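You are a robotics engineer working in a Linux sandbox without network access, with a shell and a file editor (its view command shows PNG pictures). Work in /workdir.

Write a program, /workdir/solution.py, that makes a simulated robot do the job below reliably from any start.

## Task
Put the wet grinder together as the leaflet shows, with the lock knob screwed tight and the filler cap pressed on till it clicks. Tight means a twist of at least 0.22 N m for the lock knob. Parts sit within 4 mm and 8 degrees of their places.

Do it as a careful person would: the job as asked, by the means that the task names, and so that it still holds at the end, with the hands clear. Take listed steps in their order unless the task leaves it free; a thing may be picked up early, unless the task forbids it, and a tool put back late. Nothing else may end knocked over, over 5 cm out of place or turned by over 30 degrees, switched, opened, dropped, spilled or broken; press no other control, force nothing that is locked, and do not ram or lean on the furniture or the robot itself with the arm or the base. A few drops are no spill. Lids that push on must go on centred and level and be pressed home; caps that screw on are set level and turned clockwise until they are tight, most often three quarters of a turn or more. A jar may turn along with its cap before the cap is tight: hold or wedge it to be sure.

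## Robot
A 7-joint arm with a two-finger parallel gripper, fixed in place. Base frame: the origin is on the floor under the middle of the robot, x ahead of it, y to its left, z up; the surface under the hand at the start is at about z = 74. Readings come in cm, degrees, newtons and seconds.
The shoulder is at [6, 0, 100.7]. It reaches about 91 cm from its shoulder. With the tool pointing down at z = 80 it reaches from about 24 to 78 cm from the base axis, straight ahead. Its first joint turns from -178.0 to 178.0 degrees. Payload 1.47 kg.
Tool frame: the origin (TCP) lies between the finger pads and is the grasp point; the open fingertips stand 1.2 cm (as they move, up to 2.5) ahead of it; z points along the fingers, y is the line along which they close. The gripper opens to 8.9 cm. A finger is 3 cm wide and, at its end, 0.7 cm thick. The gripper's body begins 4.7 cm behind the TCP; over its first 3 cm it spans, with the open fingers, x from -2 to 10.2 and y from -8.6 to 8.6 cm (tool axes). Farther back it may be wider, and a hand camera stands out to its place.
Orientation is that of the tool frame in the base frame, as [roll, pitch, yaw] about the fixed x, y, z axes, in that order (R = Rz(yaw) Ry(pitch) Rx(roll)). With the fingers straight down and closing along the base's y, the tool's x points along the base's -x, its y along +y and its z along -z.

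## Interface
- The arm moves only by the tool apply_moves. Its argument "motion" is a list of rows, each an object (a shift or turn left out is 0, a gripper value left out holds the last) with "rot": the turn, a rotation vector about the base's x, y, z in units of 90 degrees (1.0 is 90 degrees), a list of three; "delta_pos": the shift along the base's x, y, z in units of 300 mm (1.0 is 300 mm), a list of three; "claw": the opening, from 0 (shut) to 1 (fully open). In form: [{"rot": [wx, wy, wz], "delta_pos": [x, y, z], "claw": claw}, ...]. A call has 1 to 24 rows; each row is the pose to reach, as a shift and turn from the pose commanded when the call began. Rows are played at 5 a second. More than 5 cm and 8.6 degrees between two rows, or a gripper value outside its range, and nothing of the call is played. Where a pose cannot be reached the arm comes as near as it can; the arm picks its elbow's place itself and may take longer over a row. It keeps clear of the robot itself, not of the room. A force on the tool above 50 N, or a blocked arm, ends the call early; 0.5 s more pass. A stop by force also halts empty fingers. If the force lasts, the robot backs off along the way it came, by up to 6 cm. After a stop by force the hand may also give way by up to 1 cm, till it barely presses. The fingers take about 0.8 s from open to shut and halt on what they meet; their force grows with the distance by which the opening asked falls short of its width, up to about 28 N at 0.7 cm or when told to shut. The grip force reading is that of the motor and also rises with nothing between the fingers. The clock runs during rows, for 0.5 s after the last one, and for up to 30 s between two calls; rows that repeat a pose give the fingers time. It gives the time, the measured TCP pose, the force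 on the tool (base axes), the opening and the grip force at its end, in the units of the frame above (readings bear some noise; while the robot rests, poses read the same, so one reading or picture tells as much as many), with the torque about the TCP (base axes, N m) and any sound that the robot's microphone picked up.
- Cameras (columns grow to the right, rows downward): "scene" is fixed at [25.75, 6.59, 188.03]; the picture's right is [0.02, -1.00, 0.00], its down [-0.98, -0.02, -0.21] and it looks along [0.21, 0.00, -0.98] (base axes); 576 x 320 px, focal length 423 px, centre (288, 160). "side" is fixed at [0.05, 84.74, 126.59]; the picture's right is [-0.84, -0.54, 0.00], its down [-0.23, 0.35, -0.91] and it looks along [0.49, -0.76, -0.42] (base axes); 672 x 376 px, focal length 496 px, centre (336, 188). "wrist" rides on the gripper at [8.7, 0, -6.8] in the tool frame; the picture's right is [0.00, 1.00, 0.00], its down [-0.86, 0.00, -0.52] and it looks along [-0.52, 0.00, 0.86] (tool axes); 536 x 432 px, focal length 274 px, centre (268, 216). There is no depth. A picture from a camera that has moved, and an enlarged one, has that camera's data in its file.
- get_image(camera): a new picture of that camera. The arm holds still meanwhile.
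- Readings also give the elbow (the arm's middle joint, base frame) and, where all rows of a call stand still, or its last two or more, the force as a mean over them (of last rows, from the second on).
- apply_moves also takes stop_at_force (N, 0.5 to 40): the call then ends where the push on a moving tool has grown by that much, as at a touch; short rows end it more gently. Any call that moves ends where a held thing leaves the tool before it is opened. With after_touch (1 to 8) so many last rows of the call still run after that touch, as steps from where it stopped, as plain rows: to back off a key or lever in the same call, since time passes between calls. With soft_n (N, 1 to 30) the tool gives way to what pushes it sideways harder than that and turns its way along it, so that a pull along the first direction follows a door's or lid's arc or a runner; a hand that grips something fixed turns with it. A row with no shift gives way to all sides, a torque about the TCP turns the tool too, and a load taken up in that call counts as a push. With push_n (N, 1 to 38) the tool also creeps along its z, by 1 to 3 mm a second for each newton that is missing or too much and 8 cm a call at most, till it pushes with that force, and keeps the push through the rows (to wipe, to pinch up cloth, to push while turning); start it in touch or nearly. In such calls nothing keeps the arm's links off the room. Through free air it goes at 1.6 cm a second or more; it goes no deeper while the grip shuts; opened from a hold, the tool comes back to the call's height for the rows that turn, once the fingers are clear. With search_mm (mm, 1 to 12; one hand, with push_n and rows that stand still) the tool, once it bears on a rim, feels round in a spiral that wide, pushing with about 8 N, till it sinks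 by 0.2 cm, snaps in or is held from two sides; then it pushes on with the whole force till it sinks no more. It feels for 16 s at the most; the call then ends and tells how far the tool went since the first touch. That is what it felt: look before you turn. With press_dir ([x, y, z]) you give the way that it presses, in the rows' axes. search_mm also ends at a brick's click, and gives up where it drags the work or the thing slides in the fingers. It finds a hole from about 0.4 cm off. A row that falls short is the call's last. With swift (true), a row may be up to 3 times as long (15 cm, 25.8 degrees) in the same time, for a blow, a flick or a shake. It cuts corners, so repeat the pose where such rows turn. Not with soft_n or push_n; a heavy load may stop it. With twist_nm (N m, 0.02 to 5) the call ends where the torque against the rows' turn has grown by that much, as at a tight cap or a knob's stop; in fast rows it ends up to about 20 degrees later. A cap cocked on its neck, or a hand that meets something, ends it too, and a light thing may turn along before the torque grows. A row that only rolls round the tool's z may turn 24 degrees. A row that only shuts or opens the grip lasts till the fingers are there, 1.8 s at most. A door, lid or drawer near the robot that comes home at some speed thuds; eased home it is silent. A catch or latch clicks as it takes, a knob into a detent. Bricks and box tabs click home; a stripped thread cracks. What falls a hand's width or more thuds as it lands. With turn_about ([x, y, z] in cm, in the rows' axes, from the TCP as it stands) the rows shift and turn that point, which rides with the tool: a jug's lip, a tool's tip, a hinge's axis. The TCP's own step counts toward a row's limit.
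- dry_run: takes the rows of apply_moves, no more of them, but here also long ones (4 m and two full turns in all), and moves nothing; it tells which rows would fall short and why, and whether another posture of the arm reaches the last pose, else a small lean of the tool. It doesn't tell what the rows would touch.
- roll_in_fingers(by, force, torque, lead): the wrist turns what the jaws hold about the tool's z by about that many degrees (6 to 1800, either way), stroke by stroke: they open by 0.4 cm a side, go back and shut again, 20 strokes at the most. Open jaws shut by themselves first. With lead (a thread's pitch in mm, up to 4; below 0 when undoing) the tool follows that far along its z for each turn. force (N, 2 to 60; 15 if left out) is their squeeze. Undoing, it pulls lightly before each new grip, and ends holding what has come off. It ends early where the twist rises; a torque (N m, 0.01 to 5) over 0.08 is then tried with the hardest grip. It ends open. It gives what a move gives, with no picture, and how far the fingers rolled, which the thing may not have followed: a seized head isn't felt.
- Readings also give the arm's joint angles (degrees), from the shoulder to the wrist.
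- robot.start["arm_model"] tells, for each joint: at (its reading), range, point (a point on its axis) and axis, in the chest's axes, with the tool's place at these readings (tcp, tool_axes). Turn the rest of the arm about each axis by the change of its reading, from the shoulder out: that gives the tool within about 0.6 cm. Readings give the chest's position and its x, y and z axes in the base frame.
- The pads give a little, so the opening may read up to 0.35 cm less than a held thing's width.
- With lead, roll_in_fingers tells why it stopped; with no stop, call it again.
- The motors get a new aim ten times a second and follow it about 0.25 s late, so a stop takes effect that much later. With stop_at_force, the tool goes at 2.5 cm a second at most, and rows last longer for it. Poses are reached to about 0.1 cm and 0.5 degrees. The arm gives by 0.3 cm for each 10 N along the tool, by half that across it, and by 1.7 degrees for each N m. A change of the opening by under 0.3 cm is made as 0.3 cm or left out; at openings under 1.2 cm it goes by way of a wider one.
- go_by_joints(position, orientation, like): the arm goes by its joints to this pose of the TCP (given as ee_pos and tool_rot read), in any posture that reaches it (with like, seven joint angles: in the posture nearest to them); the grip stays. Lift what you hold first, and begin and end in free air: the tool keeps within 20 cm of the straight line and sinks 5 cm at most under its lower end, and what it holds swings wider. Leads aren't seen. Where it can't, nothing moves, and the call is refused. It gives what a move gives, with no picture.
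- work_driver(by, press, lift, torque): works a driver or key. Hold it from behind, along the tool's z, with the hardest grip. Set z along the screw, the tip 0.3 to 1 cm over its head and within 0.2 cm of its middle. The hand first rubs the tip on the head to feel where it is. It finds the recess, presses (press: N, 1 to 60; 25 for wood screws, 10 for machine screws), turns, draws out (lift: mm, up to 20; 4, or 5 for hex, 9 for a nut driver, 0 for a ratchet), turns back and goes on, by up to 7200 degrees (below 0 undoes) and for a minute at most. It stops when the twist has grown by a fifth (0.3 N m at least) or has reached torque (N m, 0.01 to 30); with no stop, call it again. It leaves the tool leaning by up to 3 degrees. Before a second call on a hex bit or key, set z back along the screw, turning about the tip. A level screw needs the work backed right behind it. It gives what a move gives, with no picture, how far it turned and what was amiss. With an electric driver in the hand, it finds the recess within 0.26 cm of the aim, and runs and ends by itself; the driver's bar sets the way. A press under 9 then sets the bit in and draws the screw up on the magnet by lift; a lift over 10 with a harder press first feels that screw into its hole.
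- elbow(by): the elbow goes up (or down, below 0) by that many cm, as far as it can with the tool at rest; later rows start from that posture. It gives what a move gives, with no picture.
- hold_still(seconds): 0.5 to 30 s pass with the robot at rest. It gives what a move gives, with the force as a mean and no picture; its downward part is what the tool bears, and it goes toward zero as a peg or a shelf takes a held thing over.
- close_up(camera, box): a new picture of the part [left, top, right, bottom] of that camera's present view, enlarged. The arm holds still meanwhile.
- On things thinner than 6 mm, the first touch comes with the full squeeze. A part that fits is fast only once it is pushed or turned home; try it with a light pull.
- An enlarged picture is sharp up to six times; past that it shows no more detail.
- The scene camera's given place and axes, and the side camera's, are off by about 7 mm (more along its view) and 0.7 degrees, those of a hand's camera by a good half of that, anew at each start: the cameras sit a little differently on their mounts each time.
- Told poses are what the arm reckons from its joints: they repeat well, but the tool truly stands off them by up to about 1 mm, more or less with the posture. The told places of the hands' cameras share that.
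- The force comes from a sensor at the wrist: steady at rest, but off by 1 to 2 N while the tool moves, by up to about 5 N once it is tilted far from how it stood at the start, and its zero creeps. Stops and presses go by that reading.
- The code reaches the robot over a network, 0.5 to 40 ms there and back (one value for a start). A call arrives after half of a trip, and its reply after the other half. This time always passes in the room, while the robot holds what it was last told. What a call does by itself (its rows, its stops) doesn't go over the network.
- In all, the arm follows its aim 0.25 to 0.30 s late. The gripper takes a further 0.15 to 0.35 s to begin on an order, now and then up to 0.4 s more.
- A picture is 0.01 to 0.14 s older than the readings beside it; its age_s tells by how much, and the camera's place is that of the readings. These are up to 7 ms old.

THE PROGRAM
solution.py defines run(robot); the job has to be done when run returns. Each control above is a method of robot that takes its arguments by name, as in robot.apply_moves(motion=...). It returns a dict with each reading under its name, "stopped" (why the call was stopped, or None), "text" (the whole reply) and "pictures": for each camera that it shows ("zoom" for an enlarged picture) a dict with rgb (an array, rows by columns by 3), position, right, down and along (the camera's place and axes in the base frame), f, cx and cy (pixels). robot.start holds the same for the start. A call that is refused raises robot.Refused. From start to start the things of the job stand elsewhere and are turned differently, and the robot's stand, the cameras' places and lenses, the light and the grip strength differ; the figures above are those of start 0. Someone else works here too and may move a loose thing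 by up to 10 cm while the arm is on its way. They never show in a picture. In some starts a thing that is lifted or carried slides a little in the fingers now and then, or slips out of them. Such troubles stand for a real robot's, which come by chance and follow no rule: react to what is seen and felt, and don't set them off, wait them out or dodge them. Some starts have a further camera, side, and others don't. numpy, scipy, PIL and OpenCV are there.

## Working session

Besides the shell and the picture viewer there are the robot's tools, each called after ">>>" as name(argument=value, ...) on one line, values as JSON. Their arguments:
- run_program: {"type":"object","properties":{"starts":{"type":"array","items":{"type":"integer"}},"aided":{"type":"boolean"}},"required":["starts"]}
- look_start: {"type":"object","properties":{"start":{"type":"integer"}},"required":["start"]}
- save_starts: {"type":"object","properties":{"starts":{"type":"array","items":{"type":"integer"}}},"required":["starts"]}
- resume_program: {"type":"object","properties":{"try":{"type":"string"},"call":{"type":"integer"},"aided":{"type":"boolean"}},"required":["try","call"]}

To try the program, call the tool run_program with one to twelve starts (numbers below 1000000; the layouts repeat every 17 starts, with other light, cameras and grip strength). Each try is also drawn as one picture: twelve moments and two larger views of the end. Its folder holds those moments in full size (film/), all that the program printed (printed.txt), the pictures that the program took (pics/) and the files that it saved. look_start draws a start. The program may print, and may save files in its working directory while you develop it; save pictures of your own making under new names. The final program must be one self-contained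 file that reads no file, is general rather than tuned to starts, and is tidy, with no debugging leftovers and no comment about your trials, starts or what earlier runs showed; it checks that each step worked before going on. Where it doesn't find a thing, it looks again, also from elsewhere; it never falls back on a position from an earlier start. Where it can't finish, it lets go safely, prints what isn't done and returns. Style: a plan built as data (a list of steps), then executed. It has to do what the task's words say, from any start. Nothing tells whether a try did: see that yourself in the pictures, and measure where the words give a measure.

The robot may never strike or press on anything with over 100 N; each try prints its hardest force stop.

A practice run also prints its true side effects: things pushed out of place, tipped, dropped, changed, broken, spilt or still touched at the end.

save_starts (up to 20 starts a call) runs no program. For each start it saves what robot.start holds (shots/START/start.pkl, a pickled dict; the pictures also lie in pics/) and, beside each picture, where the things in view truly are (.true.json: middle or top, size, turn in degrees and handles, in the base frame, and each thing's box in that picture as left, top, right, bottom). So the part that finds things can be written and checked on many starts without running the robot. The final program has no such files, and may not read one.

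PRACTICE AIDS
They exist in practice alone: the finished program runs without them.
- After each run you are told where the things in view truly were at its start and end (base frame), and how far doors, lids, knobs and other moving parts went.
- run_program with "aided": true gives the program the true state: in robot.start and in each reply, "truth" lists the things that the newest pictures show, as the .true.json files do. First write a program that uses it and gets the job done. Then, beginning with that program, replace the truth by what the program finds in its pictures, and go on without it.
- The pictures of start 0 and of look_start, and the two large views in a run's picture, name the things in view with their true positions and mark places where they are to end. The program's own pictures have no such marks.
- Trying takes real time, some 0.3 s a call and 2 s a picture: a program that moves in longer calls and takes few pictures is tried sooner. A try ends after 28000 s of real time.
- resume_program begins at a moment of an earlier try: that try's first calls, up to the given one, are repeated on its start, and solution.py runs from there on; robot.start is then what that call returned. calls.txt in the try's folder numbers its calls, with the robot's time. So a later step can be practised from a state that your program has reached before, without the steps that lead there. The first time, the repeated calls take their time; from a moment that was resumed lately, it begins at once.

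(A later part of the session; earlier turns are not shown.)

View /workdir/dev/m1.png

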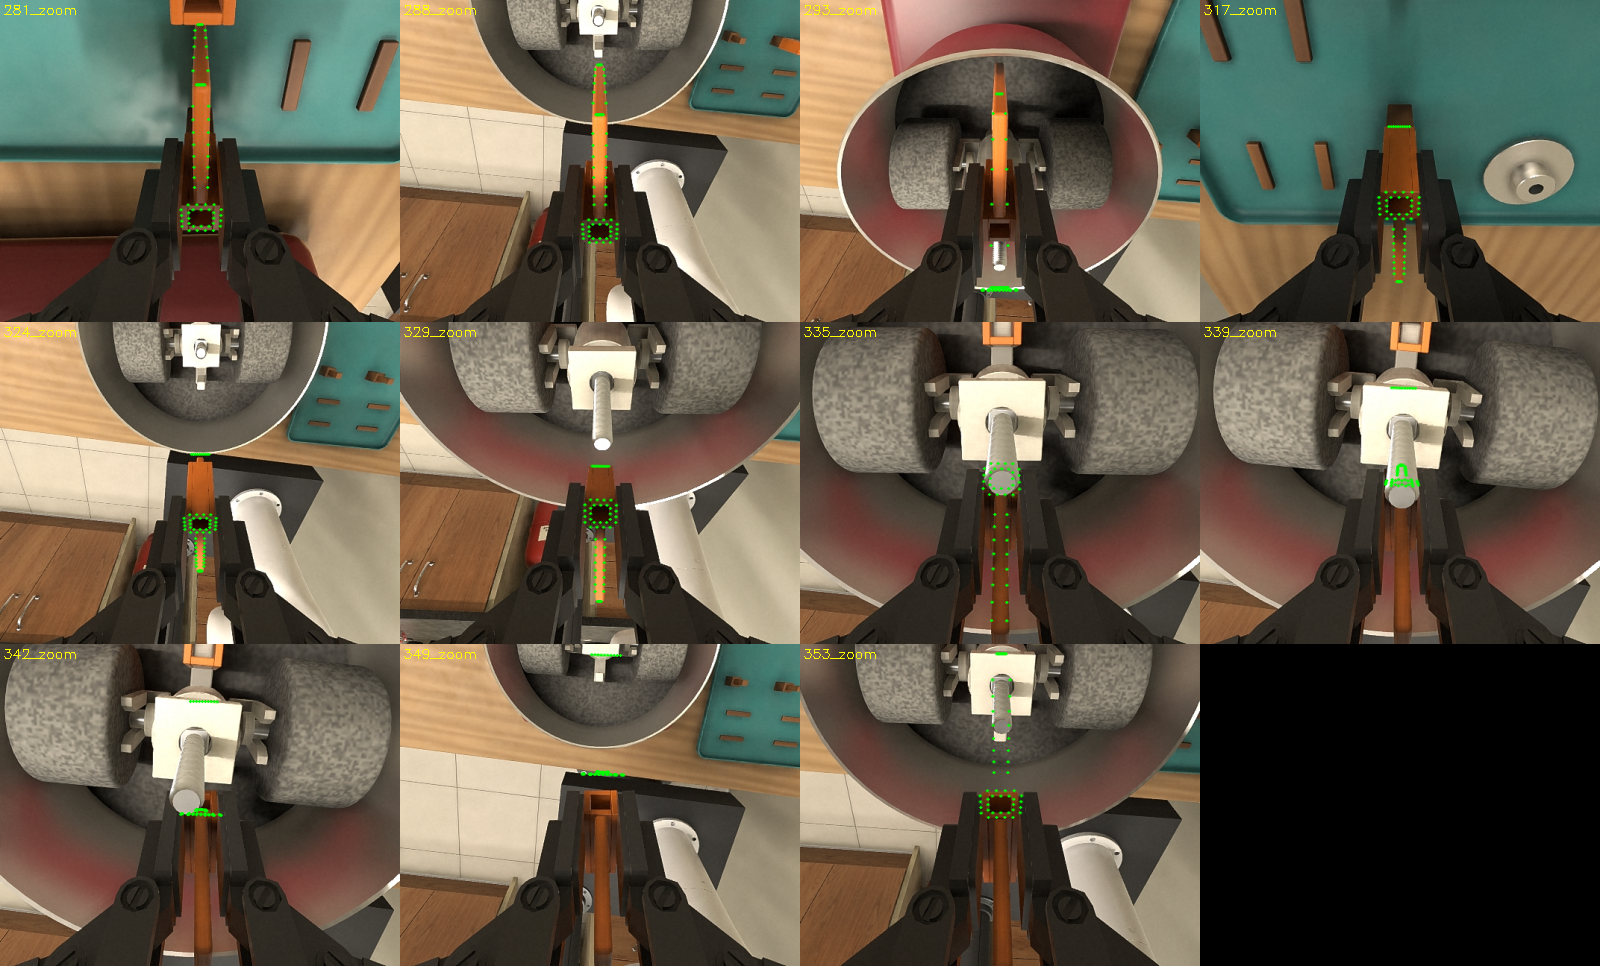

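```bash
cd /workdir; cmp solution.py dev/clean_071.py && echo same; wc -l dev/src/*; cat dev/src/a_geo.py dev/src/b_shapes.py
```

```text
same
  104 dev/src/a_geo.py
  274 dev/src/b_shapes.py
  175 dev/src/c_vision.py
  190 dev/src/d_arm.py
  289 dev/src/e_bench.py
  472 dev/src/f_work.py
   14 dev/src/g_run.py
 1518 total
"""Put the wet grinder together as its leaflet shows.

Every part is found with the wrist camera by fitting its outline, picked with a grip that is
checked against a height map of the table, lowered onto its seat under a force guard and
looked at again once it is released.  Lengths are in cm, angles in degrees; a pose is a 4x4 matrix.
"""
from contextlib import suppress
from dataclasses import dataclass
from itertools import product
from typing import Callable, Optional

import cv2
import numpy as np
from numpy.linalg import inv, norm
from scipy.spatial.transform import Rotation

TABLE = 74.0
SHOULDER = np.array([6.0, 0.0, 100.7])
LEAST_STRETCH, FULL_STRETCH = 14.0, 63.5
FULL_OPENING = 8.89
UP = np.array([0.0, 0.0, 1.0])


class Trouble(Exception):
    """Something did not work out; the step may be tried again."""


# ---------------------------------------------------------------- poses

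def rigid(place, rotation):
    pose = np.eye(4)
    pose[:3, :3], pose[:3, 3] = rotation.as_matrix(), place
    return pose


def frame(place=(0, 0, 0), yaw=0.0, pitch=0.0, roll=0.0):
    return rigid(place, Rotation.from_euler('xyz', [roll, pitch, yaw], degrees=True))


def nudge(change):
    """The pose given by a shift and a rotation vector."""
    return rigid(change[:3], Rotation.from_rotvec(np.radians(change[3:6])))


def turn_between(start, goal):
    return np.degrees(Rotation.from_matrix(goal[:3, :3] @ start[:3, :3].T).as_rotvec())


def mapped(pose, points):
    return np.asarray(points, float) @ pose[:3, :3].T + pose[:3, 3]


def shifted(pose, shift):
    return frame(shift) @ pose


def lifted(pose, height):
    return shifted(pose, height * UP)


def swung(pose, pivot, turn):
    """The pose after a rotation (as a vector) about a point."""
    return nudge([*pivot, *turn]) @ shifted(pose, -np.asarray(pivot))


def wrap(angle):
    return (angle + 180.0) % 360.0 - 180.0


def direction(angle):
    return np.array([np.cos(np.radians(angle)), np.sin(np.radians(angle)), 0.0])


def angle_of(vector):
    return np.degrees(np.arctan2(vector[1], vector[0]))


def yaw_of(pose):
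    return wrap(angle_of(pose[:, 1]) - 90.0)


def bearing(place):
    return angle_of(place - SHOULDER)


def distance(pose, other):
    return norm(pose[:3, 3] - other[:3, 3])


def apart(pose, other):
    """The distance as seen from above."""
    return norm(pose[:2, 3] - other[:2, 3])


def hand(place, heading, pitch=0.0):
    """A tool pose with the fingers down.  The camera looks toward heading; pitch lowers it."""
    return frame(place, heading, 180.0 - pitch)


def fingertip(opening):
    """How far the fingertips stand ahead of the TCP."""
    return np.sqrt(5.5 ** 2 - (opening / 2 - 0.9) ** 2) - 3.0


# ---------------------------------------------------------------- shapes
# An outline is an array of points with their tangents, as seen from an eye in the thing's frame.

def arc(radius, z, count=36, span=(0, 360), lobes=0.0):
    a = np.radians(span[0] + (span[1] - span[0]) * (np.arange(count) + 0.5) / count)
    outward, along = np.c_[np.cos(a), np.sin(a), 0 * a], np.c_[-np.sin(a), np.cos(a), 0 * a]
    r = (radius + lobes * np.cos(6 * a))[:, None]
    return np.c_[r * outward + z * UP, r * along - 6 * lobes * np.sin(6 * a)[:, None] * outward]


def stroke(start, end, count=5, inset=0.15):
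    start, run = np.array(start, float), np.subtract(end, start)
    share = np.linspace(inset, 1 - inset, count)[:, None]
    return np.c_[start + share * run, np.tile(run, (count, 1))]


def rectangle(half_x, half_y, z, middle=(0, 0), count=5, inset=0.18):
    corners = [(middle[0] + i * half_x, middle[1] + j * half_y, z)
               for i, j in ((1, 1), (-1, 1), (-1, -1), (1, -1))]
    return np.vstack([stroke(corners[k - 1], corners[k], count, inset) for k in range(4)])


def near_side(radius, eye, share=1.0):
    """The span of angles of an upright cylinder that an eye sees."""
    half = share * np.degrees(np.arccos(min(1.0, radius / max(norm(eye[:2]), 1e-6))))
    return angle_of(eye) - half, angle_of(eye) + half


def flanks(radius, top, bottom, eye, count=3, foot=0):
    """The sides of an upright cylinder, and the near arc of its foot, where the eye sees them."""
    if norm(eye[:2]) < radius + 0.15 * abs(eye[2]):
        return np.zeros((0, 6))
    span = near_side(radius, eye)
    sides = [stroke(radius * direction(a) + top * UP, radius * direction(a) + bottom * UP, count)
             for a in span]
    return np.vstack(sides + [arc(radius, bottom, foot, span)] if foot else sides)


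def ring_outline(eye):
    return np.vstack([arc(2.66, 0), arc(1.11, 0, 18), flanks(2.67, 0, -1.2, eye, 2, 10)])


def drum_outline(eye):
    return np.vstack([arc(1.327, 0, 24), arc(0.908, 0, 24), arc(10.1, 2.4, 24)])


def washer_outline(eye):
    return np.vstack([arc(1.373, 0), arc(0.889, 0, 24)])


def holder_outline(eye):
    pegs = [rectangle(0.387, 0.387, -1.347, (x, 0), 2, 0.3) for x in (-3.6, 3.6)]
    prongs = [rectangle(0.2, 0.244, -1.9, (x, y), 1, 0.5) for x in (-1.094, 1.094) for y in (-3.25, 3.25)]
    return np.vstack([rectangle(1.636, 1.636, 0, count=7), arc(0.642, 0, 10), *pegs, *prongs])


def barrel(radius, low, high, eye, count):
    """The silhouette of an upright cylinder, and the whole rim of an end that is well in view."""
    left, right = near_side(radius, eye)
    edges = [stroke(radius * direction(a) + low * UP, radius * direction(a) + high * UP, int(2.5 * (high - low)) + 1)
             for a in (left, right)]
    for end, beyond in ((low, low - eye[2]), (high, eye[2] - high)):
        if beyond > 0:
            edges.append(arc(radius - 0.06, end, count, (right, left + 360)))
        if not 0 < beyond < 0.3 * norm(eye[:2]):
            edges.append(arc(radius - 0.07, end, count, near_side(radius, eye, 0.85)))
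    return edges


def stone_outline(eye):
    """The axle lies along x, with the button toward -x."""
    eye = eye[[1, 2, 0]]
    edges = barrel(3.8, -2.0, 2.0, eye, 16)
    if eye[2] < 0.38 * norm(eye[:2]) - 3.3:
        edges += barrel(0.9, -3.55, -3.0, eye, 8)
    return np.vstack(edges)[:, [2, 0, 1, 5, 3, 4]]


def flat_stone_outline(eye):
    """A stone that lies with its button up; the origin is the middle of the upper face."""
    return np.vstack([arc(3.74, 0), arc(0.87, 1.53, 14), flanks(3.8, -0.2, -3.95, eye, 3, 10)])


def wiper_outline(eye):
    """The origin is the top of the sleeve; the blade lies along x."""
    edges = [stroke((0.8, y, -0.1), (5.6, y, -0.1), 8) for y in (-0.233, 0.233)]
    edges += [rectangle(0.74, 0.74, 0, count=4), rectangle(0.469, 0.469, 0, count=3),
              stroke((5.58, -0.15, -0.1), (5.58, 0.15, -0.1), 6)]
    if eye[0] < -4:
        edges += [stroke((-0.74, -0.74, -4.3), (-0.74, 0.74, -4.3), 10)]
    if eye[0] > 7:
        edges += [stroke((5.58, y, -0.1), (5.58, y, -6.6), 5) for y in (-0.233, 0.233)]
        edges += [stroke((5.58, -0.15, z), (5.58, 0.15, z), 4) for z in (-0.1, -6.6)]
    return np.vstack(edges)


def plate_outline(eye):
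    return np.vstack([arc(2.841, -1.189), arc(1.141, 0, 24), arc(0.449, 0, 18)])


def spring_outline(eye):
    """From above, both sides of the top turn; from the side, only the silhouette, as all turns look alike."""
    def wire(turn, side):
        across = np.cross(turn[:, 3:], eye - turn[:, :3])
        return np.c_[turn[:, :3] + side * 0.14 * across / norm(across, axis=1, keepdims=True), turn[:, 3:]]
    sides, (left, right) = flanks(0.86, -0.3, -1.6, eye, 5), near_side(0.86, eye)
    if not len(sides):
        return np.vstack([wire(arc(0.72, -0.24, 24), side) for side in (1, -1)])
    return np.vstack([sides, wire(arc(0.72, -0.24, 14, (right, left + 360)), 1),
                      wire(arc(0.72, -1.6, 12, (left, right)), 1)])


def knob_outline(eye):
    return np.vstack([arc(1.9, -0.17, 42, lobes=0.075), arc(1.71, 0, 36, lobes=0.065),
                      flanks(1.9, -0.3, -2.2, eye, 2, 10)])


def lid_outline(eye):
    return np.vstack([arc(2.5, 0), arc(2.187, 0), arc(10.6, -7.0, 24)])


def cap_outline(eye):
    return np.vstack([arc(2.8, -0.1, 48), flanks(2.81, -0.2, -1.4, eye, 2, 14)])


def tray_outline(eye):
    return rectangle(20.92, 9.92, 1.2, count=14, inset=0.1)


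def grinder_outline(eye):
    """The origin is on the table under the spindle; the motor lies toward x."""
    sides = [stroke((-9.5, y, z), (19, y, z), 16, 0) for y in (-11.03, 11.03) for z in [6.7 if eye[1] / y < 1 else 1]]
    return np.vstack([*sides, stroke((-10.9, -11, 6.7), (-10.9, 11, 6.7), 12), arc(0.85, 17, 10),
                      stroke((20.2, -8, 13), (20.2, 8, 13), 10), stroke((12.3, -8, 7.4), (12.3, 8, 7.4), 12)])


def stud_outline(eye):
    """The origin is the tip of the spindle."""
    return np.vstack([arc(0.3, 0, 24), flanks(0.4, -0.3, -2.5, eye, 5)])


def post(radius, top, bottom=None, count=24):
    ends = (top,) if bottom is None else (top, bottom)
    return np.vstack([arc(radius, z, count)[:, :3] for z in ends])


def block(xs, ys, zs, spacing=1.0):
    """Points on the faces of a box."""
    axes = [np.linspace(a, b, int(abs(b - a) / spacing) + 2) for a, b in (xs, ys, zs)]
    points = np.stack(np.meshgrid(*axes), -1).reshape(-1, 3)
    return points[((points == points.min(0)) | (points == points.max(0))).any(1)]


def wall(inner, outer, top, bottom, count=36):
    rims = np.stack([arc(r, z, count)[:, :3] for r in (inner, outer) for z in (top, bottom)], 1)
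    return [np.vstack([rims[k - 1], rims[k]]) for k in range(count)]


def hue_between(low, high, least_saturation):
    return lambda hue, saturation, value: ((hue - low) % 360 < (high - low) % 360) & (saturation > least_saturation)


def neutral(low, high, most_saturation=0.42):
    """Greys, with the value given relative to the picture's median."""
    return lambda hue, saturation, value: (saturation < most_saturation) & (value > low) & (value < high)


@dataclass(frozen=True)
class Grip:
    """The fingertips reach depth below the origin, which lies offset toward the camera on the pads."""
    depth: float
    pitch: float = 0.0
    offset: float = 0.0
    heading: float = 0.0
    roll: float = 0.0


@dataclass(frozen=True, eq=False)
class Kind:
    outline: Callable
    colour: Callable
    face: np.ndarray            # points that show the colour
    solids: list                # convex point sets that enclose it
    height: float               # of the origin above what it stands on
    size: float                 # the radius of a close picture
    period: float = 0.0         # it looks the same after this turn; 0 if it is round
    width: float = 0.0          # between the fingers
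    gap: float = 1.2            # the fingers open by this much more
    grips: tuple = ()
    step: float = 0.2           # of the grid on which it is sought
    twins: tuple = ()           # poses, in its own frame, that are easily mistaken for it
    perch: float = 0.0          # it stands this much lower when it is off its peg
    tilt: float = 0.0           # it may lie askew by about this much
    clutter: float = 0.0        # things on it hide patches of its colour of this radius
    least: float = 0.2          # the merit below which a match is taken for chance
    swings: bool = False        # its weight hangs beside the grip
    berth: float = 2.0          # the clearance with which it is carried

    @property
    def slack(self):
        """How far off its pose may be where it stands."""
        return 0.5, 0.5, 0.3, self.tilt, self.tilt, 4

    def tool(self, grip):
        """The pose of the tool in the part's frame."""
        tips = frame(roll=grip.roll) @ hand(-grip.depth * UP, grip.heading, grip.pitch)
        return tips @ frame((-grip.offset, 0, -fingertip(self.width)))

    def alike(self):
        """The turns that leave it looking the same."""
        return [frame(yaw=a) for a in np.arange(0, 360, self.period or 6)]


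def leaning(depth, low_corner):
    """Upright and leaning grips whose lowest finger corner stays above the depth low_corner."""
    grips = [Grip(depth)]
    for pitch in (-10, -20, -30, 15):
        dip = 0.75 * np.sin(np.radians(abs(pitch)))
        grips.append(Grip(min(depth, low_corner - dip), pitch, 0.8 * np.sign(pitch)))
    return tuple(grips)


RED, ORANGE, TEAL = hue_between(335, 14, 0.35), hue_between(8, 35, 0.62), hue_between(150, 205, 0.3)
DARK, GREY, PALE = neutral(0.0, 1.0), neutral(0.25, 1.8, 0.35), neutral(0.85, 9.0)

RING = Kind(ring_outline, DARK, post(1.9, 0, count=8), [post(2.7, 0, -1.2)], 1.2, 3.6, width=5.3, gap=0.7,
            grips=(Grip(0.8, 39, 1.15),))
DRUM = Kind(drum_outline, PALE, post(1.12, 0, count=8),
            [post(1.1, 0), post(9.8, -6.5), *wall(10.0, 10.25, 2.4, -8.4), *(post(r, -8.4) for r in (2, 4.5, 7))],
            8.4, 2.6, width=2.7, gap=1.5, grips=(Grip(4.14, -27, -0.08),), step=0.25, least=0.38)
WASHER = Kind(washer_outline, PALE, post(1.13, 0, count=8), [post(1.38, 0, -0.5)], 1.3, 2.3, width=2.77,
              grips=leaning(0.6, 0.9) + (Grip(0.38), Grip(0.34, -6, -1.0), Grip(0.3, -14, -1.1)), perch=0.8, least=0.3)
HOLDER = Kind(holder_outline, PALE, post(1.15, 0, count=8),
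              [block((-1.64, 1.64), (-1.64, 1.64), (0, -5.9)), post(1.92, -0.9),
               block((-4, 4), (-0.45, 0.45), (-1.35, -5.9)), block((-1.35, 1.35), (-3.5, 3.5), (-1.9, -5.9))],
              5.9, 4.8, 180, width=3.84, gap=0.9, grips=(Grip(1.6),))
STONE = Kind(stone_outline, GREY, np.vstack([arc(3.8, end, 6, (30, 150)) for end in (-1.6, 0, 1.6)])[:, [2, 0, 1]],
             [post(3.8, 2.1, -2.2)[:, [2, 0, 1]], post(0.9, -2.2, -3.55, 8)[:, [2, 0, 1]]], 3.85, 5.4, 360,
             width=7.58, gap=0.6, step=0.3, twins=(frame(yaw=180),), least=0.14, swings=True,
             grips=tuple(Grip(*way, roll) for way in ((0.8, 0, -0.8, 0), (0.6, 0, 0.8, 180)) for roll in (-6, 6)))
FLAT_STONE = Kind(flat_stone_outline, GREY, post(2.5, 0, count=8), [post(3.8, 0, -4.3), post(0.9, 1.55)], 4.9, 5.4,
                  width=7.58, grips=leaning(2.5, 2.9) + (Grip(1.4),), step=0.3, perch=0.6, tilt=6.0, least=0.25,
                  swings=True)
WIPER = Kind(wiper_outline, ORANGE, post(0.62, 0, count=8),
             [block((-0.74, 0.74), (-0.74, 0.74), (0, -4.3)), block((0.7, 5.6), (-0.25, 0.25), (0, -6.6))],
             6.6, 6.0, 360, width=1.48, gap=1.1, step=0.15, swings=True, berth=4.0,
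             twins=tuple(frame(yaw=a) for a in (90, 180, 270)),
             grips=(Grip(2.3, 0, 0.6, 0), Grip(2.3, 0, -0.6, 180), Grip(2.0, -15, 0.4, 0), Grip(2.0, -15, -0.6, 180)))
PLATE = Kind(plate_outline, PALE, post(2.0, -1.19, count=8), [post(1.15, 0), post(2.85, -1.19, -1.7)], 1.7, 3.8,
             width=2.33, grips=leaning(0.95, 1.0))
SPRING = Kind(spring_outline, neutral(0.5, 9.0), post(0.75, -0.1, count=8), [post(0.9, 0, -1.8)], 1.8, 2.2,
              width=1.8, gap=0.9, grips=leaning(1.3, 1.55) + (Grip(0.75),), step=0.12)
KNOB = Kind(knob_outline, DARK, post(1.0, 0, count=8), [post(1.98, 0, -2.3)], 2.3, 3.0, 60, width=3.8, gap=1.4,
            grips=leaning(1.3, 1.9))
LID = Kind(lid_outline, neutral(0.9, 9.0, 0.5), post(2.35, 0, count=8),
           [post(2.5, 0), post(5.5, -1.5), post(8.0, -2.5), post(10.75, -4.0, -7.8, 48)], 7.8, 3.8, width=5.04,
           grips=leaning(1.1, 1.35), step=0.25, least=0.25)
CAP = Kind(cap_outline, RED, post(1.8, 0, count=8), [post(2.82, 0, -1.4)], 1.4, 3.8, width=5.62,
           grips=leaning(1.0, 1.22))
TRAY = Kind(tray_outline, TEAL, post(7.0, 0.4, count=12),
            [block((-21, 21), (y, y * 0.94), (0, 1.3), 50) for y in (-10, 10)]
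            + [block((x, x * 0.97), (-10, 10), (0, 1.3), 50) for x in (-21, 21)], 0.0, 24.0, 180, step=0.8,
            clutter=2.0)
GRINDER = Kind(grinder_outline, RED, block((-8, 18), (-8, 8), (7.4, 7.4), 9),
               [block((-11.2, 21), (-11.2, 11.2), (0, 7.4), 50), block((12, 20.8), (-8.8, 8.8), (0, 15), 50),
                post(0.85, 18.3), post(0.4, 23.3)], 0.0, 24.0, 360, step=0.8, twins=(frame((9.8, 0, 0), 180),))
STUD = Kind(stud_outline, PALE, post(0.12, 0, count=4), [], 23.3, 2.0, step=0.06)

TRAY_FLOOR = block((-21, 21), (-10, 10), (0, 0.4), 50)
WIPER_POST = block((-0.8, 0.8), (-0.8, 0.8), (0, 5.4))
# The leaflet leans behind the tray; the hand keeps out of this wedge, given in the tray's frame.
LEAFLET = [block((21 + z / 1.9, 48), (-34, 24), (0, z + 2), 99) for z in range(0, 28, 2)]
```

```bash
cd /workdir; cat dev/src/c_vision.py dev/src/d_arm.py
```

```text
# ---------------------------------------------------------------- seeing

def camera_of(picture):
    axes = np.array([picture['right'], picture['down'], picture['along']], float).T
    return rigid(picture['position'], Rotation.from_matrix(axes))


class View:
    """A picture with the pose of its camera and, for the wrist camera, of the fingers."""

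    def __init__(self, picture, camera, tool=None, opening=0.0):
        self.rgb = picture['rgb'].astype(np.float32)
        self.smooth = cv2.GaussianBlur(self.rgb, (0, 0), 1.0)
        self.size = np.array(self.rgb.shape[1::-1])
        self.focal, self.middle = picture['f'], np.array([picture['cx'], picture['cy']]) - 0.5
        self.camera, self.tool, self.opening = camera, tool, opening

    def project(self, points, camera=None):
        local = mapped(inv(self.camera if camera is None else camera), points)
        return self.middle + self.focal * local[..., :2] / np.maximum(local[..., 2:], 0.1)

    def scale(self, point):
        """Pixels per cm at a point."""
        return self.focal / max(mapped(inv(self.camera), point)[2], 1.0)

    def inside(self, pixels):
        return ((pixels > 3) & (pixels < self.size - 4)).all(-1)

    def shows(self, points):
        """Which points lie in the picture and are not behind a finger."""
        shown = self.inside(self.project(points))
        if self.tool is not None:
            eye, points = (mapped(inv(self.tool), p) for p in (self.camera[:3, 3], points))
            for x in (1.55, 0.5, -0.5, -1.55):
                share = (eye[0] - x) / np.maximum(eye[0] - points[:, 0], 1e-6)
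                crossing = eye + share[:, None] * (points - eye)
                beside, behind = abs(crossing[:, 1]) - self.opening / 2, fingertip(self.opening) - crossing[:, 2]
                shown &= ~((share < 1) & (behind > 0) & (beside > 0.08) & (beside < np.maximum(1.4, behind - 1.5)))
        return shown

    def outline(self, kind, pose):
        return kind.outline(mapped(inv(pose), self.camera[:3, 3]))

    def trace(self, points, tangents):
        """Pixels of points on an outline, and the unit normals there."""
        pixels = self.project(points)
        along = self.project(points + 1e-3 * tangents) - pixels
        along /= norm(along, axis=-1, keepdims=True) + 1e-12
        return pixels, along[..., ::-1] * (-1, 1)

    def sample(self, image, pixels):
        column, row = np.moveaxis(np.clip(np.rint(pixels), 0, self.size - 1).astype(int), -1, 0)
        return image[row, column] * self.inside(pixels)

    def mask(self, colour, spread):
        hue, saturation, value = cv2.split(cv2.cvtColor(self.smooth / 255, cv2.COLOR_RGB2HSV))
        mask = colour(hue, saturation, value / np.median(value)).astype(np.uint8)
        return cv2.dilate(mask, np.ones((2 * int(spread + 0.5) + 1,) * 2, np.uint8))

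    def edge_field(self, blur):
        """Each pixel's edge normal at twice its angle, as a complex number that nears 1 at strong edges."""
        image = cv2.GaussianBlur(self.rgb, (0, 0), blur)
        slope = cv2.Sobel(image, cv2.CV_32F, 1, 0) + 1j * cv2.Sobel(image, cv2.CV_32F, 0, 1)
        field = (slope ** 2).sum(2) * (blur * 2.5 / 8) ** 2
        contrast = np.sqrt(abs(field)) + 1e-6
        return field / contrast / (contrast + 25.0)

    def match(self, kind, pose, reach):
        """The outline's points in view, the edges found near them, their normals, and which were found."""
        outline = self.outline(kind, pose)
        outline = outline[self.shows(mapped(pose, outline[:, :3]))]
        pixels, normals = self.trace(mapped(pose, outline[:, :3]), outline[:, 3:] @ pose[:3, :3].T)
        if not len(pixels):
            return outline[:, :3], pixels, normals, np.zeros(0, bool)
        span = max(reach * self.scale(pose[:3, 3]), 1.5)
        offsets = np.arange(-span - 1.5, span + 1.6, 0.5)
        probes = pixels[:, None] + offsets[:, None] * normals[:, None]
        along = (normals[:, ::-1] * (1, -1))[:, None]
        profile = np.mean([cv2.remap(self.smooth, (probes + k * along).astype(np.float32), None, cv2.INTER_LINEAR,
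                                     borderMode=cv2.BORDER_REPLICATE) for k in (-3, -1.5, 0, 1.5, 3)], 0)
        slope = norm(profile[:, 2:] - profile[:, :-2], axis=2)
        before, here, after, offsets = slope[:, :-2], slope[:, 1:-1], slope[:, 2:], offsets[2:-2]
        merit = ((here >= after) & (here > before)) * here * np.exp(-(offsets / span) ** 2)
        best = np.arange(len(merit)), merit.argmax(1)
        offset = offsets[best[1]] + 0.25 * (before - after)[best] / np.minimum((before - 2 * here + after)[best], -1e-6)
        return outline[:, :3], pixels + offset[:, None] * normals, normals, merit[best] > 2.0


def search(view, kind, turns, places, step, coloured=False, count=1):
    """The (score, pose) pairs, among these turns and places, where the kind's outline best meets edges."""
    def colour_share(turn, places):
        if not coloured:
            return np.ones(len(places))
        return view.sample(mask, view.project(places[:, None] + mapped(turn, kind.face))).mean(1)

    places = places[view.shows(places)]
    if not len(places):
        return []
    middle = np.median(places, 0)
    blur, spread = view.scale(middle) * (0.5 * step + np.array([0, kind.clutter]))
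    field, mask = view.edge_field(max(blur, 0.7)), coloured and view.mask(kind.colour, spread)
    places = places[colour_share(turns[0], places) > 0.55]
    scores, found = np.zeros((len(turns), len(places))), []
    tiles = np.rint((places - middle)[:, :2] / max(8.0, kind.size)) @ (1, 1000)
    for tile, (row, turn) in product(np.unique(tiles), enumerate(turns)):
        near = places[tiles == tile]
        outline = view.outline(kind, shifted(turn, near.mean(0)))
        pixels, normals = view.trace(near[:, None] + mapped(turn, outline[:, :3]), mapped(turn, outline[:, 3:]))
        agreement = (view.sample(field, pixels) * (normals[..., 0] - 1j * normals[..., 1]) ** 2).real.sum(1)
        shown = np.maximum(view.inside(pixels).sum(1), 0.7 * len(outline))
        scores[row, tiles == tile] = agreement / shown * colour_share(turn, near) ** 2
    while len(found) < count and scores.max(initial=0) > 0:
        turn, place = np.unravel_index(scores.argmax(), scores.shape)
        found.append((scores[turn, place], shifted(turns[turn], places[place])))
        scores[:, norm(places - places[place], axis=1) < 0.6 * kind.size] = 0
    return found


def fit(views, kind, pose, slack, reach=0.2, mount_slack=(0,) * 6, seeds=None):
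    """Move the pose, and the camera's mount if allowed, till the outline lies on the edges in all views.

    The slacks tell how far each of three shifts and three turns is expected to be off; seeds tell where
    each view alone shows the thing.  Gives the pose, the share of the outline that met an edge in the
    worst view, and the change of the mount.
    """
    slack = np.r_[slack, mount_slack].astype(float)
    basis, change = np.diag(slack)[slack > 0], np.zeros((slack > 0).sum())

    def state(change):
        return pose @ nudge((change @ basis)[:6]), nudge((change @ basis)[6:])

    def misses(change):
        thing, mount = state(change)
        return [((view.project(mapped(thing, points), view.camera @ mount) - edges) * normals).sum(1)
                / view.scale(thing[:3, 3]) for view, (points, edges, normals, _) in zip(views, matches)]

    for span in (reach, 0.6 * reach, max(0.35 * reach, 0.05), max(0.2 * reach, 0.04)):
        thing, mount = state(change)
        seeds = seeds or [view.camera @ inv(view.camera @ mount) @ thing for view in views]
        matches, seeds = [view.match(kind, seed, span) for view, seed in zip(views, seeds)], None
        found = np.concatenate([match[3] for match in matches])
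        for _ in range(3):
            miss = np.concatenate(misses(change))
            slope = np.array([np.concatenate(misses(change + 1e-3 * e)) - miss for e in np.eye(len(change))]) / 1e-3
            weight = found / (1 + (3 * miss / span) ** 2) / 0.05 ** 2
            change -= np.linalg.solve(slope * weight @ slope.T + np.eye(len(change)), slope @ (weight * miss) + change)
    thing, mount = state(change)
    shares = [((abs(miss) < max(0.035, 1 / view.scale(thing[:3, 3]))) & match[3]).sum() / max(len(miss), 20)
              for view, match, miss in zip(views, matches, misses(change))]
    return thing, min(shares), mount


def likeness(view, kind, pose, coloured=False):
    """How well a view's edges run along the outline of a thing at this pose, from 0 to 1."""
    place = pose[:3, 3]
    found = search(view, kind, [shifted(pose, -place)], place[None], 0.05, coloured)
    return found[0][0] if found else 0.0


def grid(middle, span, step):
    """A level square of points."""
    ticks = np.arange(-int(span / step), int(span / step) + 1) * step
    return middle + np.stack(np.meshgrid(ticks, ticks, 0), -1).reshape(-1, 3)


def refind(view, kind, pose, span, slack, yaw_span=0.0):
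    """Look for a thing close to where it is expected; gives its pose and the quality of the fit."""
    step = max(span / 12, 0.06)
    turn = shifted(pose, -pose[:3, 3])
    turns = [frame(yaw=a) @ turn for a in (np.arange(-yaw_span, yaw_span + 1, 3.0) if kind.period else [0])]
    for _, start in search(view, kind, turns, grid(pose[:3, 3], span, step), step):
        return fit([view], kind, start, slack, 1.5 * step + 0.05)[:2]
    return pose, 0.0


# ---------------------------------------------------------------- room for the hand

class HeightMap:
    """The height of whatever stands on the table, with every solid widened by a margin."""
    CORNER, CELL, CELLS = np.array([-25.0, -100.0]), 0.1, (2000, 1350)

    def __init__(self, solids, margin, table):
        self.heights = np.full(self.CELLS, table, np.float32)
        for solid in sorted(solids, key=lambda points: points[:, 2].max()):
            hull, top = cv2.convexHull(self.cells(solid)), float(solid[:, 2].max())
            cv2.fillConvexPoly(self.heights, hull, top)
            cv2.polylines(self.heights, [hull], True, top, max(1, round(2 * margin / self.CELL)))

    def cells(self, points):
        cells = np.rint((points[..., :2] - self.CORNER) / self.CELL)
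        return np.clip(cells, 0, np.array(self.CELLS[::-1]) - 1).astype(np.int32)

    def under(self, points):
        cells = self.cells(points)
        return self.heights[cells[..., 1], cells[..., 0]]

    def gap(self, pose, points):
        points = mapped(pose, points)
        return (points[:, 2] - self.under(points)).min()


def finger_points(opening, spacing):
    y, tip = opening / 2, fingertip(opening)
    link = [block((-0.9, 0.9), (y + 1.2 + s, y + 1.9 + s), (tip - 3.7 - 1.15 * s,) * 2, spacing)
            for s in np.arange(0, 2.9, 0.4)]
    finger = np.vstack([block((-1.55, 1.55), (y, y + 0.7), (tip, tip - 1.15), spacing),
                        block((-1.55, 1.55), (y, y + 1.35), (tip - 1.15, tip - 4.3), spacing), *link])
    return np.vstack([finger, finger * (1, -1, 1)])


HAND_POINTS = np.vstack([
    block((-2.0, 2.8), (-5, 5), (-4.7, -8), 0.8), block((-3.0, 3.3), (-5, 5), (-8.3, -15), 1.0),
    block((-5.7, -3.3), (-1.7, 1.7), (-8.3, -12.3), 0.8), block((-6, 6), (-6, 6), (-17, -29), 2.0),
    mapped(frame((9.3, 0, -8.6), pitch=-31), block(*[(-1.3, 1.3)] * 3, 0.8)),
    mapped(frame((5.8, 0, -11.0), pitch=-30), block((-2.8, 2.8), (-0.6, 0.6), (-0.5, 0.5), 0.8))])


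def wrist_turn(pose):
    """Roughly the angle of the last joint at a tool pose."""
    return wrap(180.0 + bearing(pose[:3, 3]) - yaw_of(pose))


def stretch(pose):
    """How far the wrist is from the shoulder at a tool pose: in all, and outward."""
    place, along = pose[:3, 3], pose[:3, 2]
    outward = direction(bearing(place - 24.7 * along))
    across = outward - (outward @ along) * along
    wrist = place - 24.7 * along - 7.6 * across / norm(across) - SHOULDER
    return norm(wrist), wrist @ outward


def reachable(pose, spare=0.0):
    in_all, outward = stretch(pose)
    return in_all < FULL_STRETCH + spare and outward > LEAST_STRETCH - 4 * spare


def comfortable(pose):
    return reachable(pose) and abs(wrist_turn(pose)) < (150 if pose[2, 2] < -0.97 else 135)


def blend(start, goal, wound=None):
    """A straight move as a function of its share, and its turn, the way round that the last joint allows."""
    wound = wrist_turn(start) if wound is None else wound
    first, last = yaw_of(start), yaw_of(goal)
    needed = wound - wrist_turn(goal) + wrap(bearing(goal[:3, 3]) - bearing(start[:3, 3]))
    spin = needed + wrap(last - first - needed)
    lean = turn_between(frame(yaw=-first) @ start, frame(yaw=-last) @ goal)

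    def at(share):
        pose = frame(yaw=first + share * spin) @ nudge([0, 0, 0, *share * lean]) @ frame(yaw=-first) @ start
        pose[:3, 3] = start[:3, 3] + share * (goal[:3, 3] - start[:3, 3])
        return pose
    return at, abs(spin) + norm(lean)


# ---------------------------------------------------------------- the arm

class Arm:
    def __init__(self, robot):
        self.robot, self.state, self.sounds = robot, robot.start, ''
        self.wrist = robot.start['pictures']['wrist']
        self.lens = inv(self.tool) @ camera_of(self.wrist)      # the camera in the tool's frame
        self.aim = self.tool                                    # the pose last commanded
        self.holding = None                                     # the width of what the fingers hold
        self.wary = False                                       # things may not be where they are thought to be

    @property
    def tool(self):
        roll, pitch, yaw = self.state['tool_rot']
        return frame(self.state['ee_pos'], yaw, pitch, roll)

    @property
    def opening(self):
        return self.state['width']

    def call(self, control, aim=None, **arguments):
        """Work one of the robot's controls, which is to end at aim; tells whether it was stopped early."""
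        try:
            self.state = getattr(self.robot, control)(**arguments)
        except self.robot.Refused as refusal:
            raise Trouble(f'{control} was refused: {refusal}')
        stopped = self.state['stopped'] or ''
        self.aim = self.tool if aim is None or stopped or 'out of reach' in self.state['text'] else aim
        self.sounds += self.state['text'].partition('heard')[2].partition('\n')[0]
        if self.holding and ('left the tool' in stopped or self.opening < 0.8 * self.holding):
            self.holding = None
            raise Trouble('it slipped out of the fingers')
        return bool(stopped)

    def play(self, poses, **options):
        rows = [{'delta_pos': ((pose[:3, 3] - self.aim[:3, 3]) / 30).tolist(),
                 'rot': (turn_between(self.aim, pose) / 90).tolist()} for pose in poses]
        return self.call('apply_moves', poses[-1], motion=rows, **options)

    def move(self, goal, speed=3.5):
        """Go straight through free air to a pose, by at most speed cm a row, starting and ending softly."""
        at, turn = blend(self.aim, goal, self.state['joint angles'][6])
        rows = int(1.5 * max(distance(self.aim, goal) / speed, turn / 8.0, 1.5)) + 1
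        if rows > 23:
            self.move(at(0.5), speed)
            return self.move(goal, speed)
        path = [at(s * s * (3 - 2 * s)) for s in np.arange(rows + 1) / rows]
        if self.play(path[1:] + [goal], **({'stop_at_force': 12} if self.wary else {})):
            raise Trouble(f'the arm was stopped: {self.state["stopped"]}')
        missed = distance(self.tool, goal)
        if missed > 1.0 or norm(self.state['force'][:2]) > 11:
            nearest = np.argmin([distance(pose, self.aim) + norm(turn_between(pose, self.aim)) for pose in path])
            self.play(path[nearest::-1])
            self.aim = self.tool
            raise Trouble('the arm fell short of its aim or touched something')
        if missed > 0.2 or norm(turn_between(self.tool, goal)) > 0.8:
            self.aim = self.tool

    def unwind(self, goal):
        """Go to a pose in free air with the elbow up and the wrist untwisted."""
        self.call('go_by_joints', position=goal[:3, 3].tolist(),
                  orientation=Rotation.from_matrix(goal[:3, :3]).as_euler('xyz', degrees=True).tolist(),
                  like=[float(bearing(goal[:3, 3])), 0, 0, 100, 0, 85, float(wrist_turn(goal))])
        if distance(self.tool, goal) > 1.2:
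            raise Trouble('the arm fell short of its aim')

    def creep(self, goal, step=0.25, force=None):
        """Go straight to a pose in even steps; tells whether the force guard stopped it."""
        back = (self.aim - goal)[:3, 3]
        rows = int(norm(back) / step) + 1
        poses = [shifted(goal, back * (1 - k / rows)) for k in range(1, rows + 1)]
        guard = {'stop_at_force': force} if force else {}
        return any(self.play(poses[first:first + 24], **guard) for first in range(0, rows, 24))

    def settle(self, goal):
        """Come down onto a pose from just above it, taking out the sideways error on the way."""
        self.creep(lifted(goal, 0.35), 0.3)
        self.aim = shifted(self.aim, (self.tool - self.aim)[:3, 3] * (1, 1, 0))
        self.creep(goal, 0.2)

    def feel(self, force):
        """Push down, feeling round for the way in."""
        self.call('apply_moves', motion=[{}] * 2, push_n=force, search_mm=3, press_dir=[0, 0, -1])

    def roll(self, angle, step, sink=0.0, **options):
        """Turn about the upright, clockwise below 0; tells whether the turn was stopped."""
        rows, place = int(abs(angle) / step) + 1, self.aim[:3, 3]
        return self.call('apply_moves', lifted(swung(self.aim, place, angle * UP), -sink), **options, motion=[
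            {'rot': [0, 0, angle / 90 * k / rows], 'delta_pos': [0, 0, -sink / 30 * k / rows]}
            for k in range(1, rows + 1)])

    def grip(self, opening):
        self.holding = None
        self.call('apply_moves', self.aim, motion=[{'claw': float(np.clip(opening / FULL_OPENING, 0, 1))}] * 2)

    def look(self, point=None, radius=0.0):
        """A wrist picture: the whole view, or enlarged round a point."""
        if point is None:
            picture = self.robot.get_image(camera='wrist')['pictures']['wrist']
        else:
            size = np.array(self.wrist['rgb'].shape[1::-1])
            local = mapped(inv(self.tool @ self.lens), point)
            scale = self.wrist['f'] / max(local[2], 1.0)
            half = size / 2 * np.clip(2 * radius * scale / size[1], 1 / 6, 1)
            middle = np.clip((self.wrist['cx'], self.wrist['cy']) + scale * local[:2], half, size - half)
            box = np.clip([middle - half, middle + half], 0, size).ravel().tolist()
            picture = self.robot.close_up(camera='wrist', box=box)['pictures']['zoom']
        return View(picture, self.tool @ self.lens, self.tool, self.opening)
```

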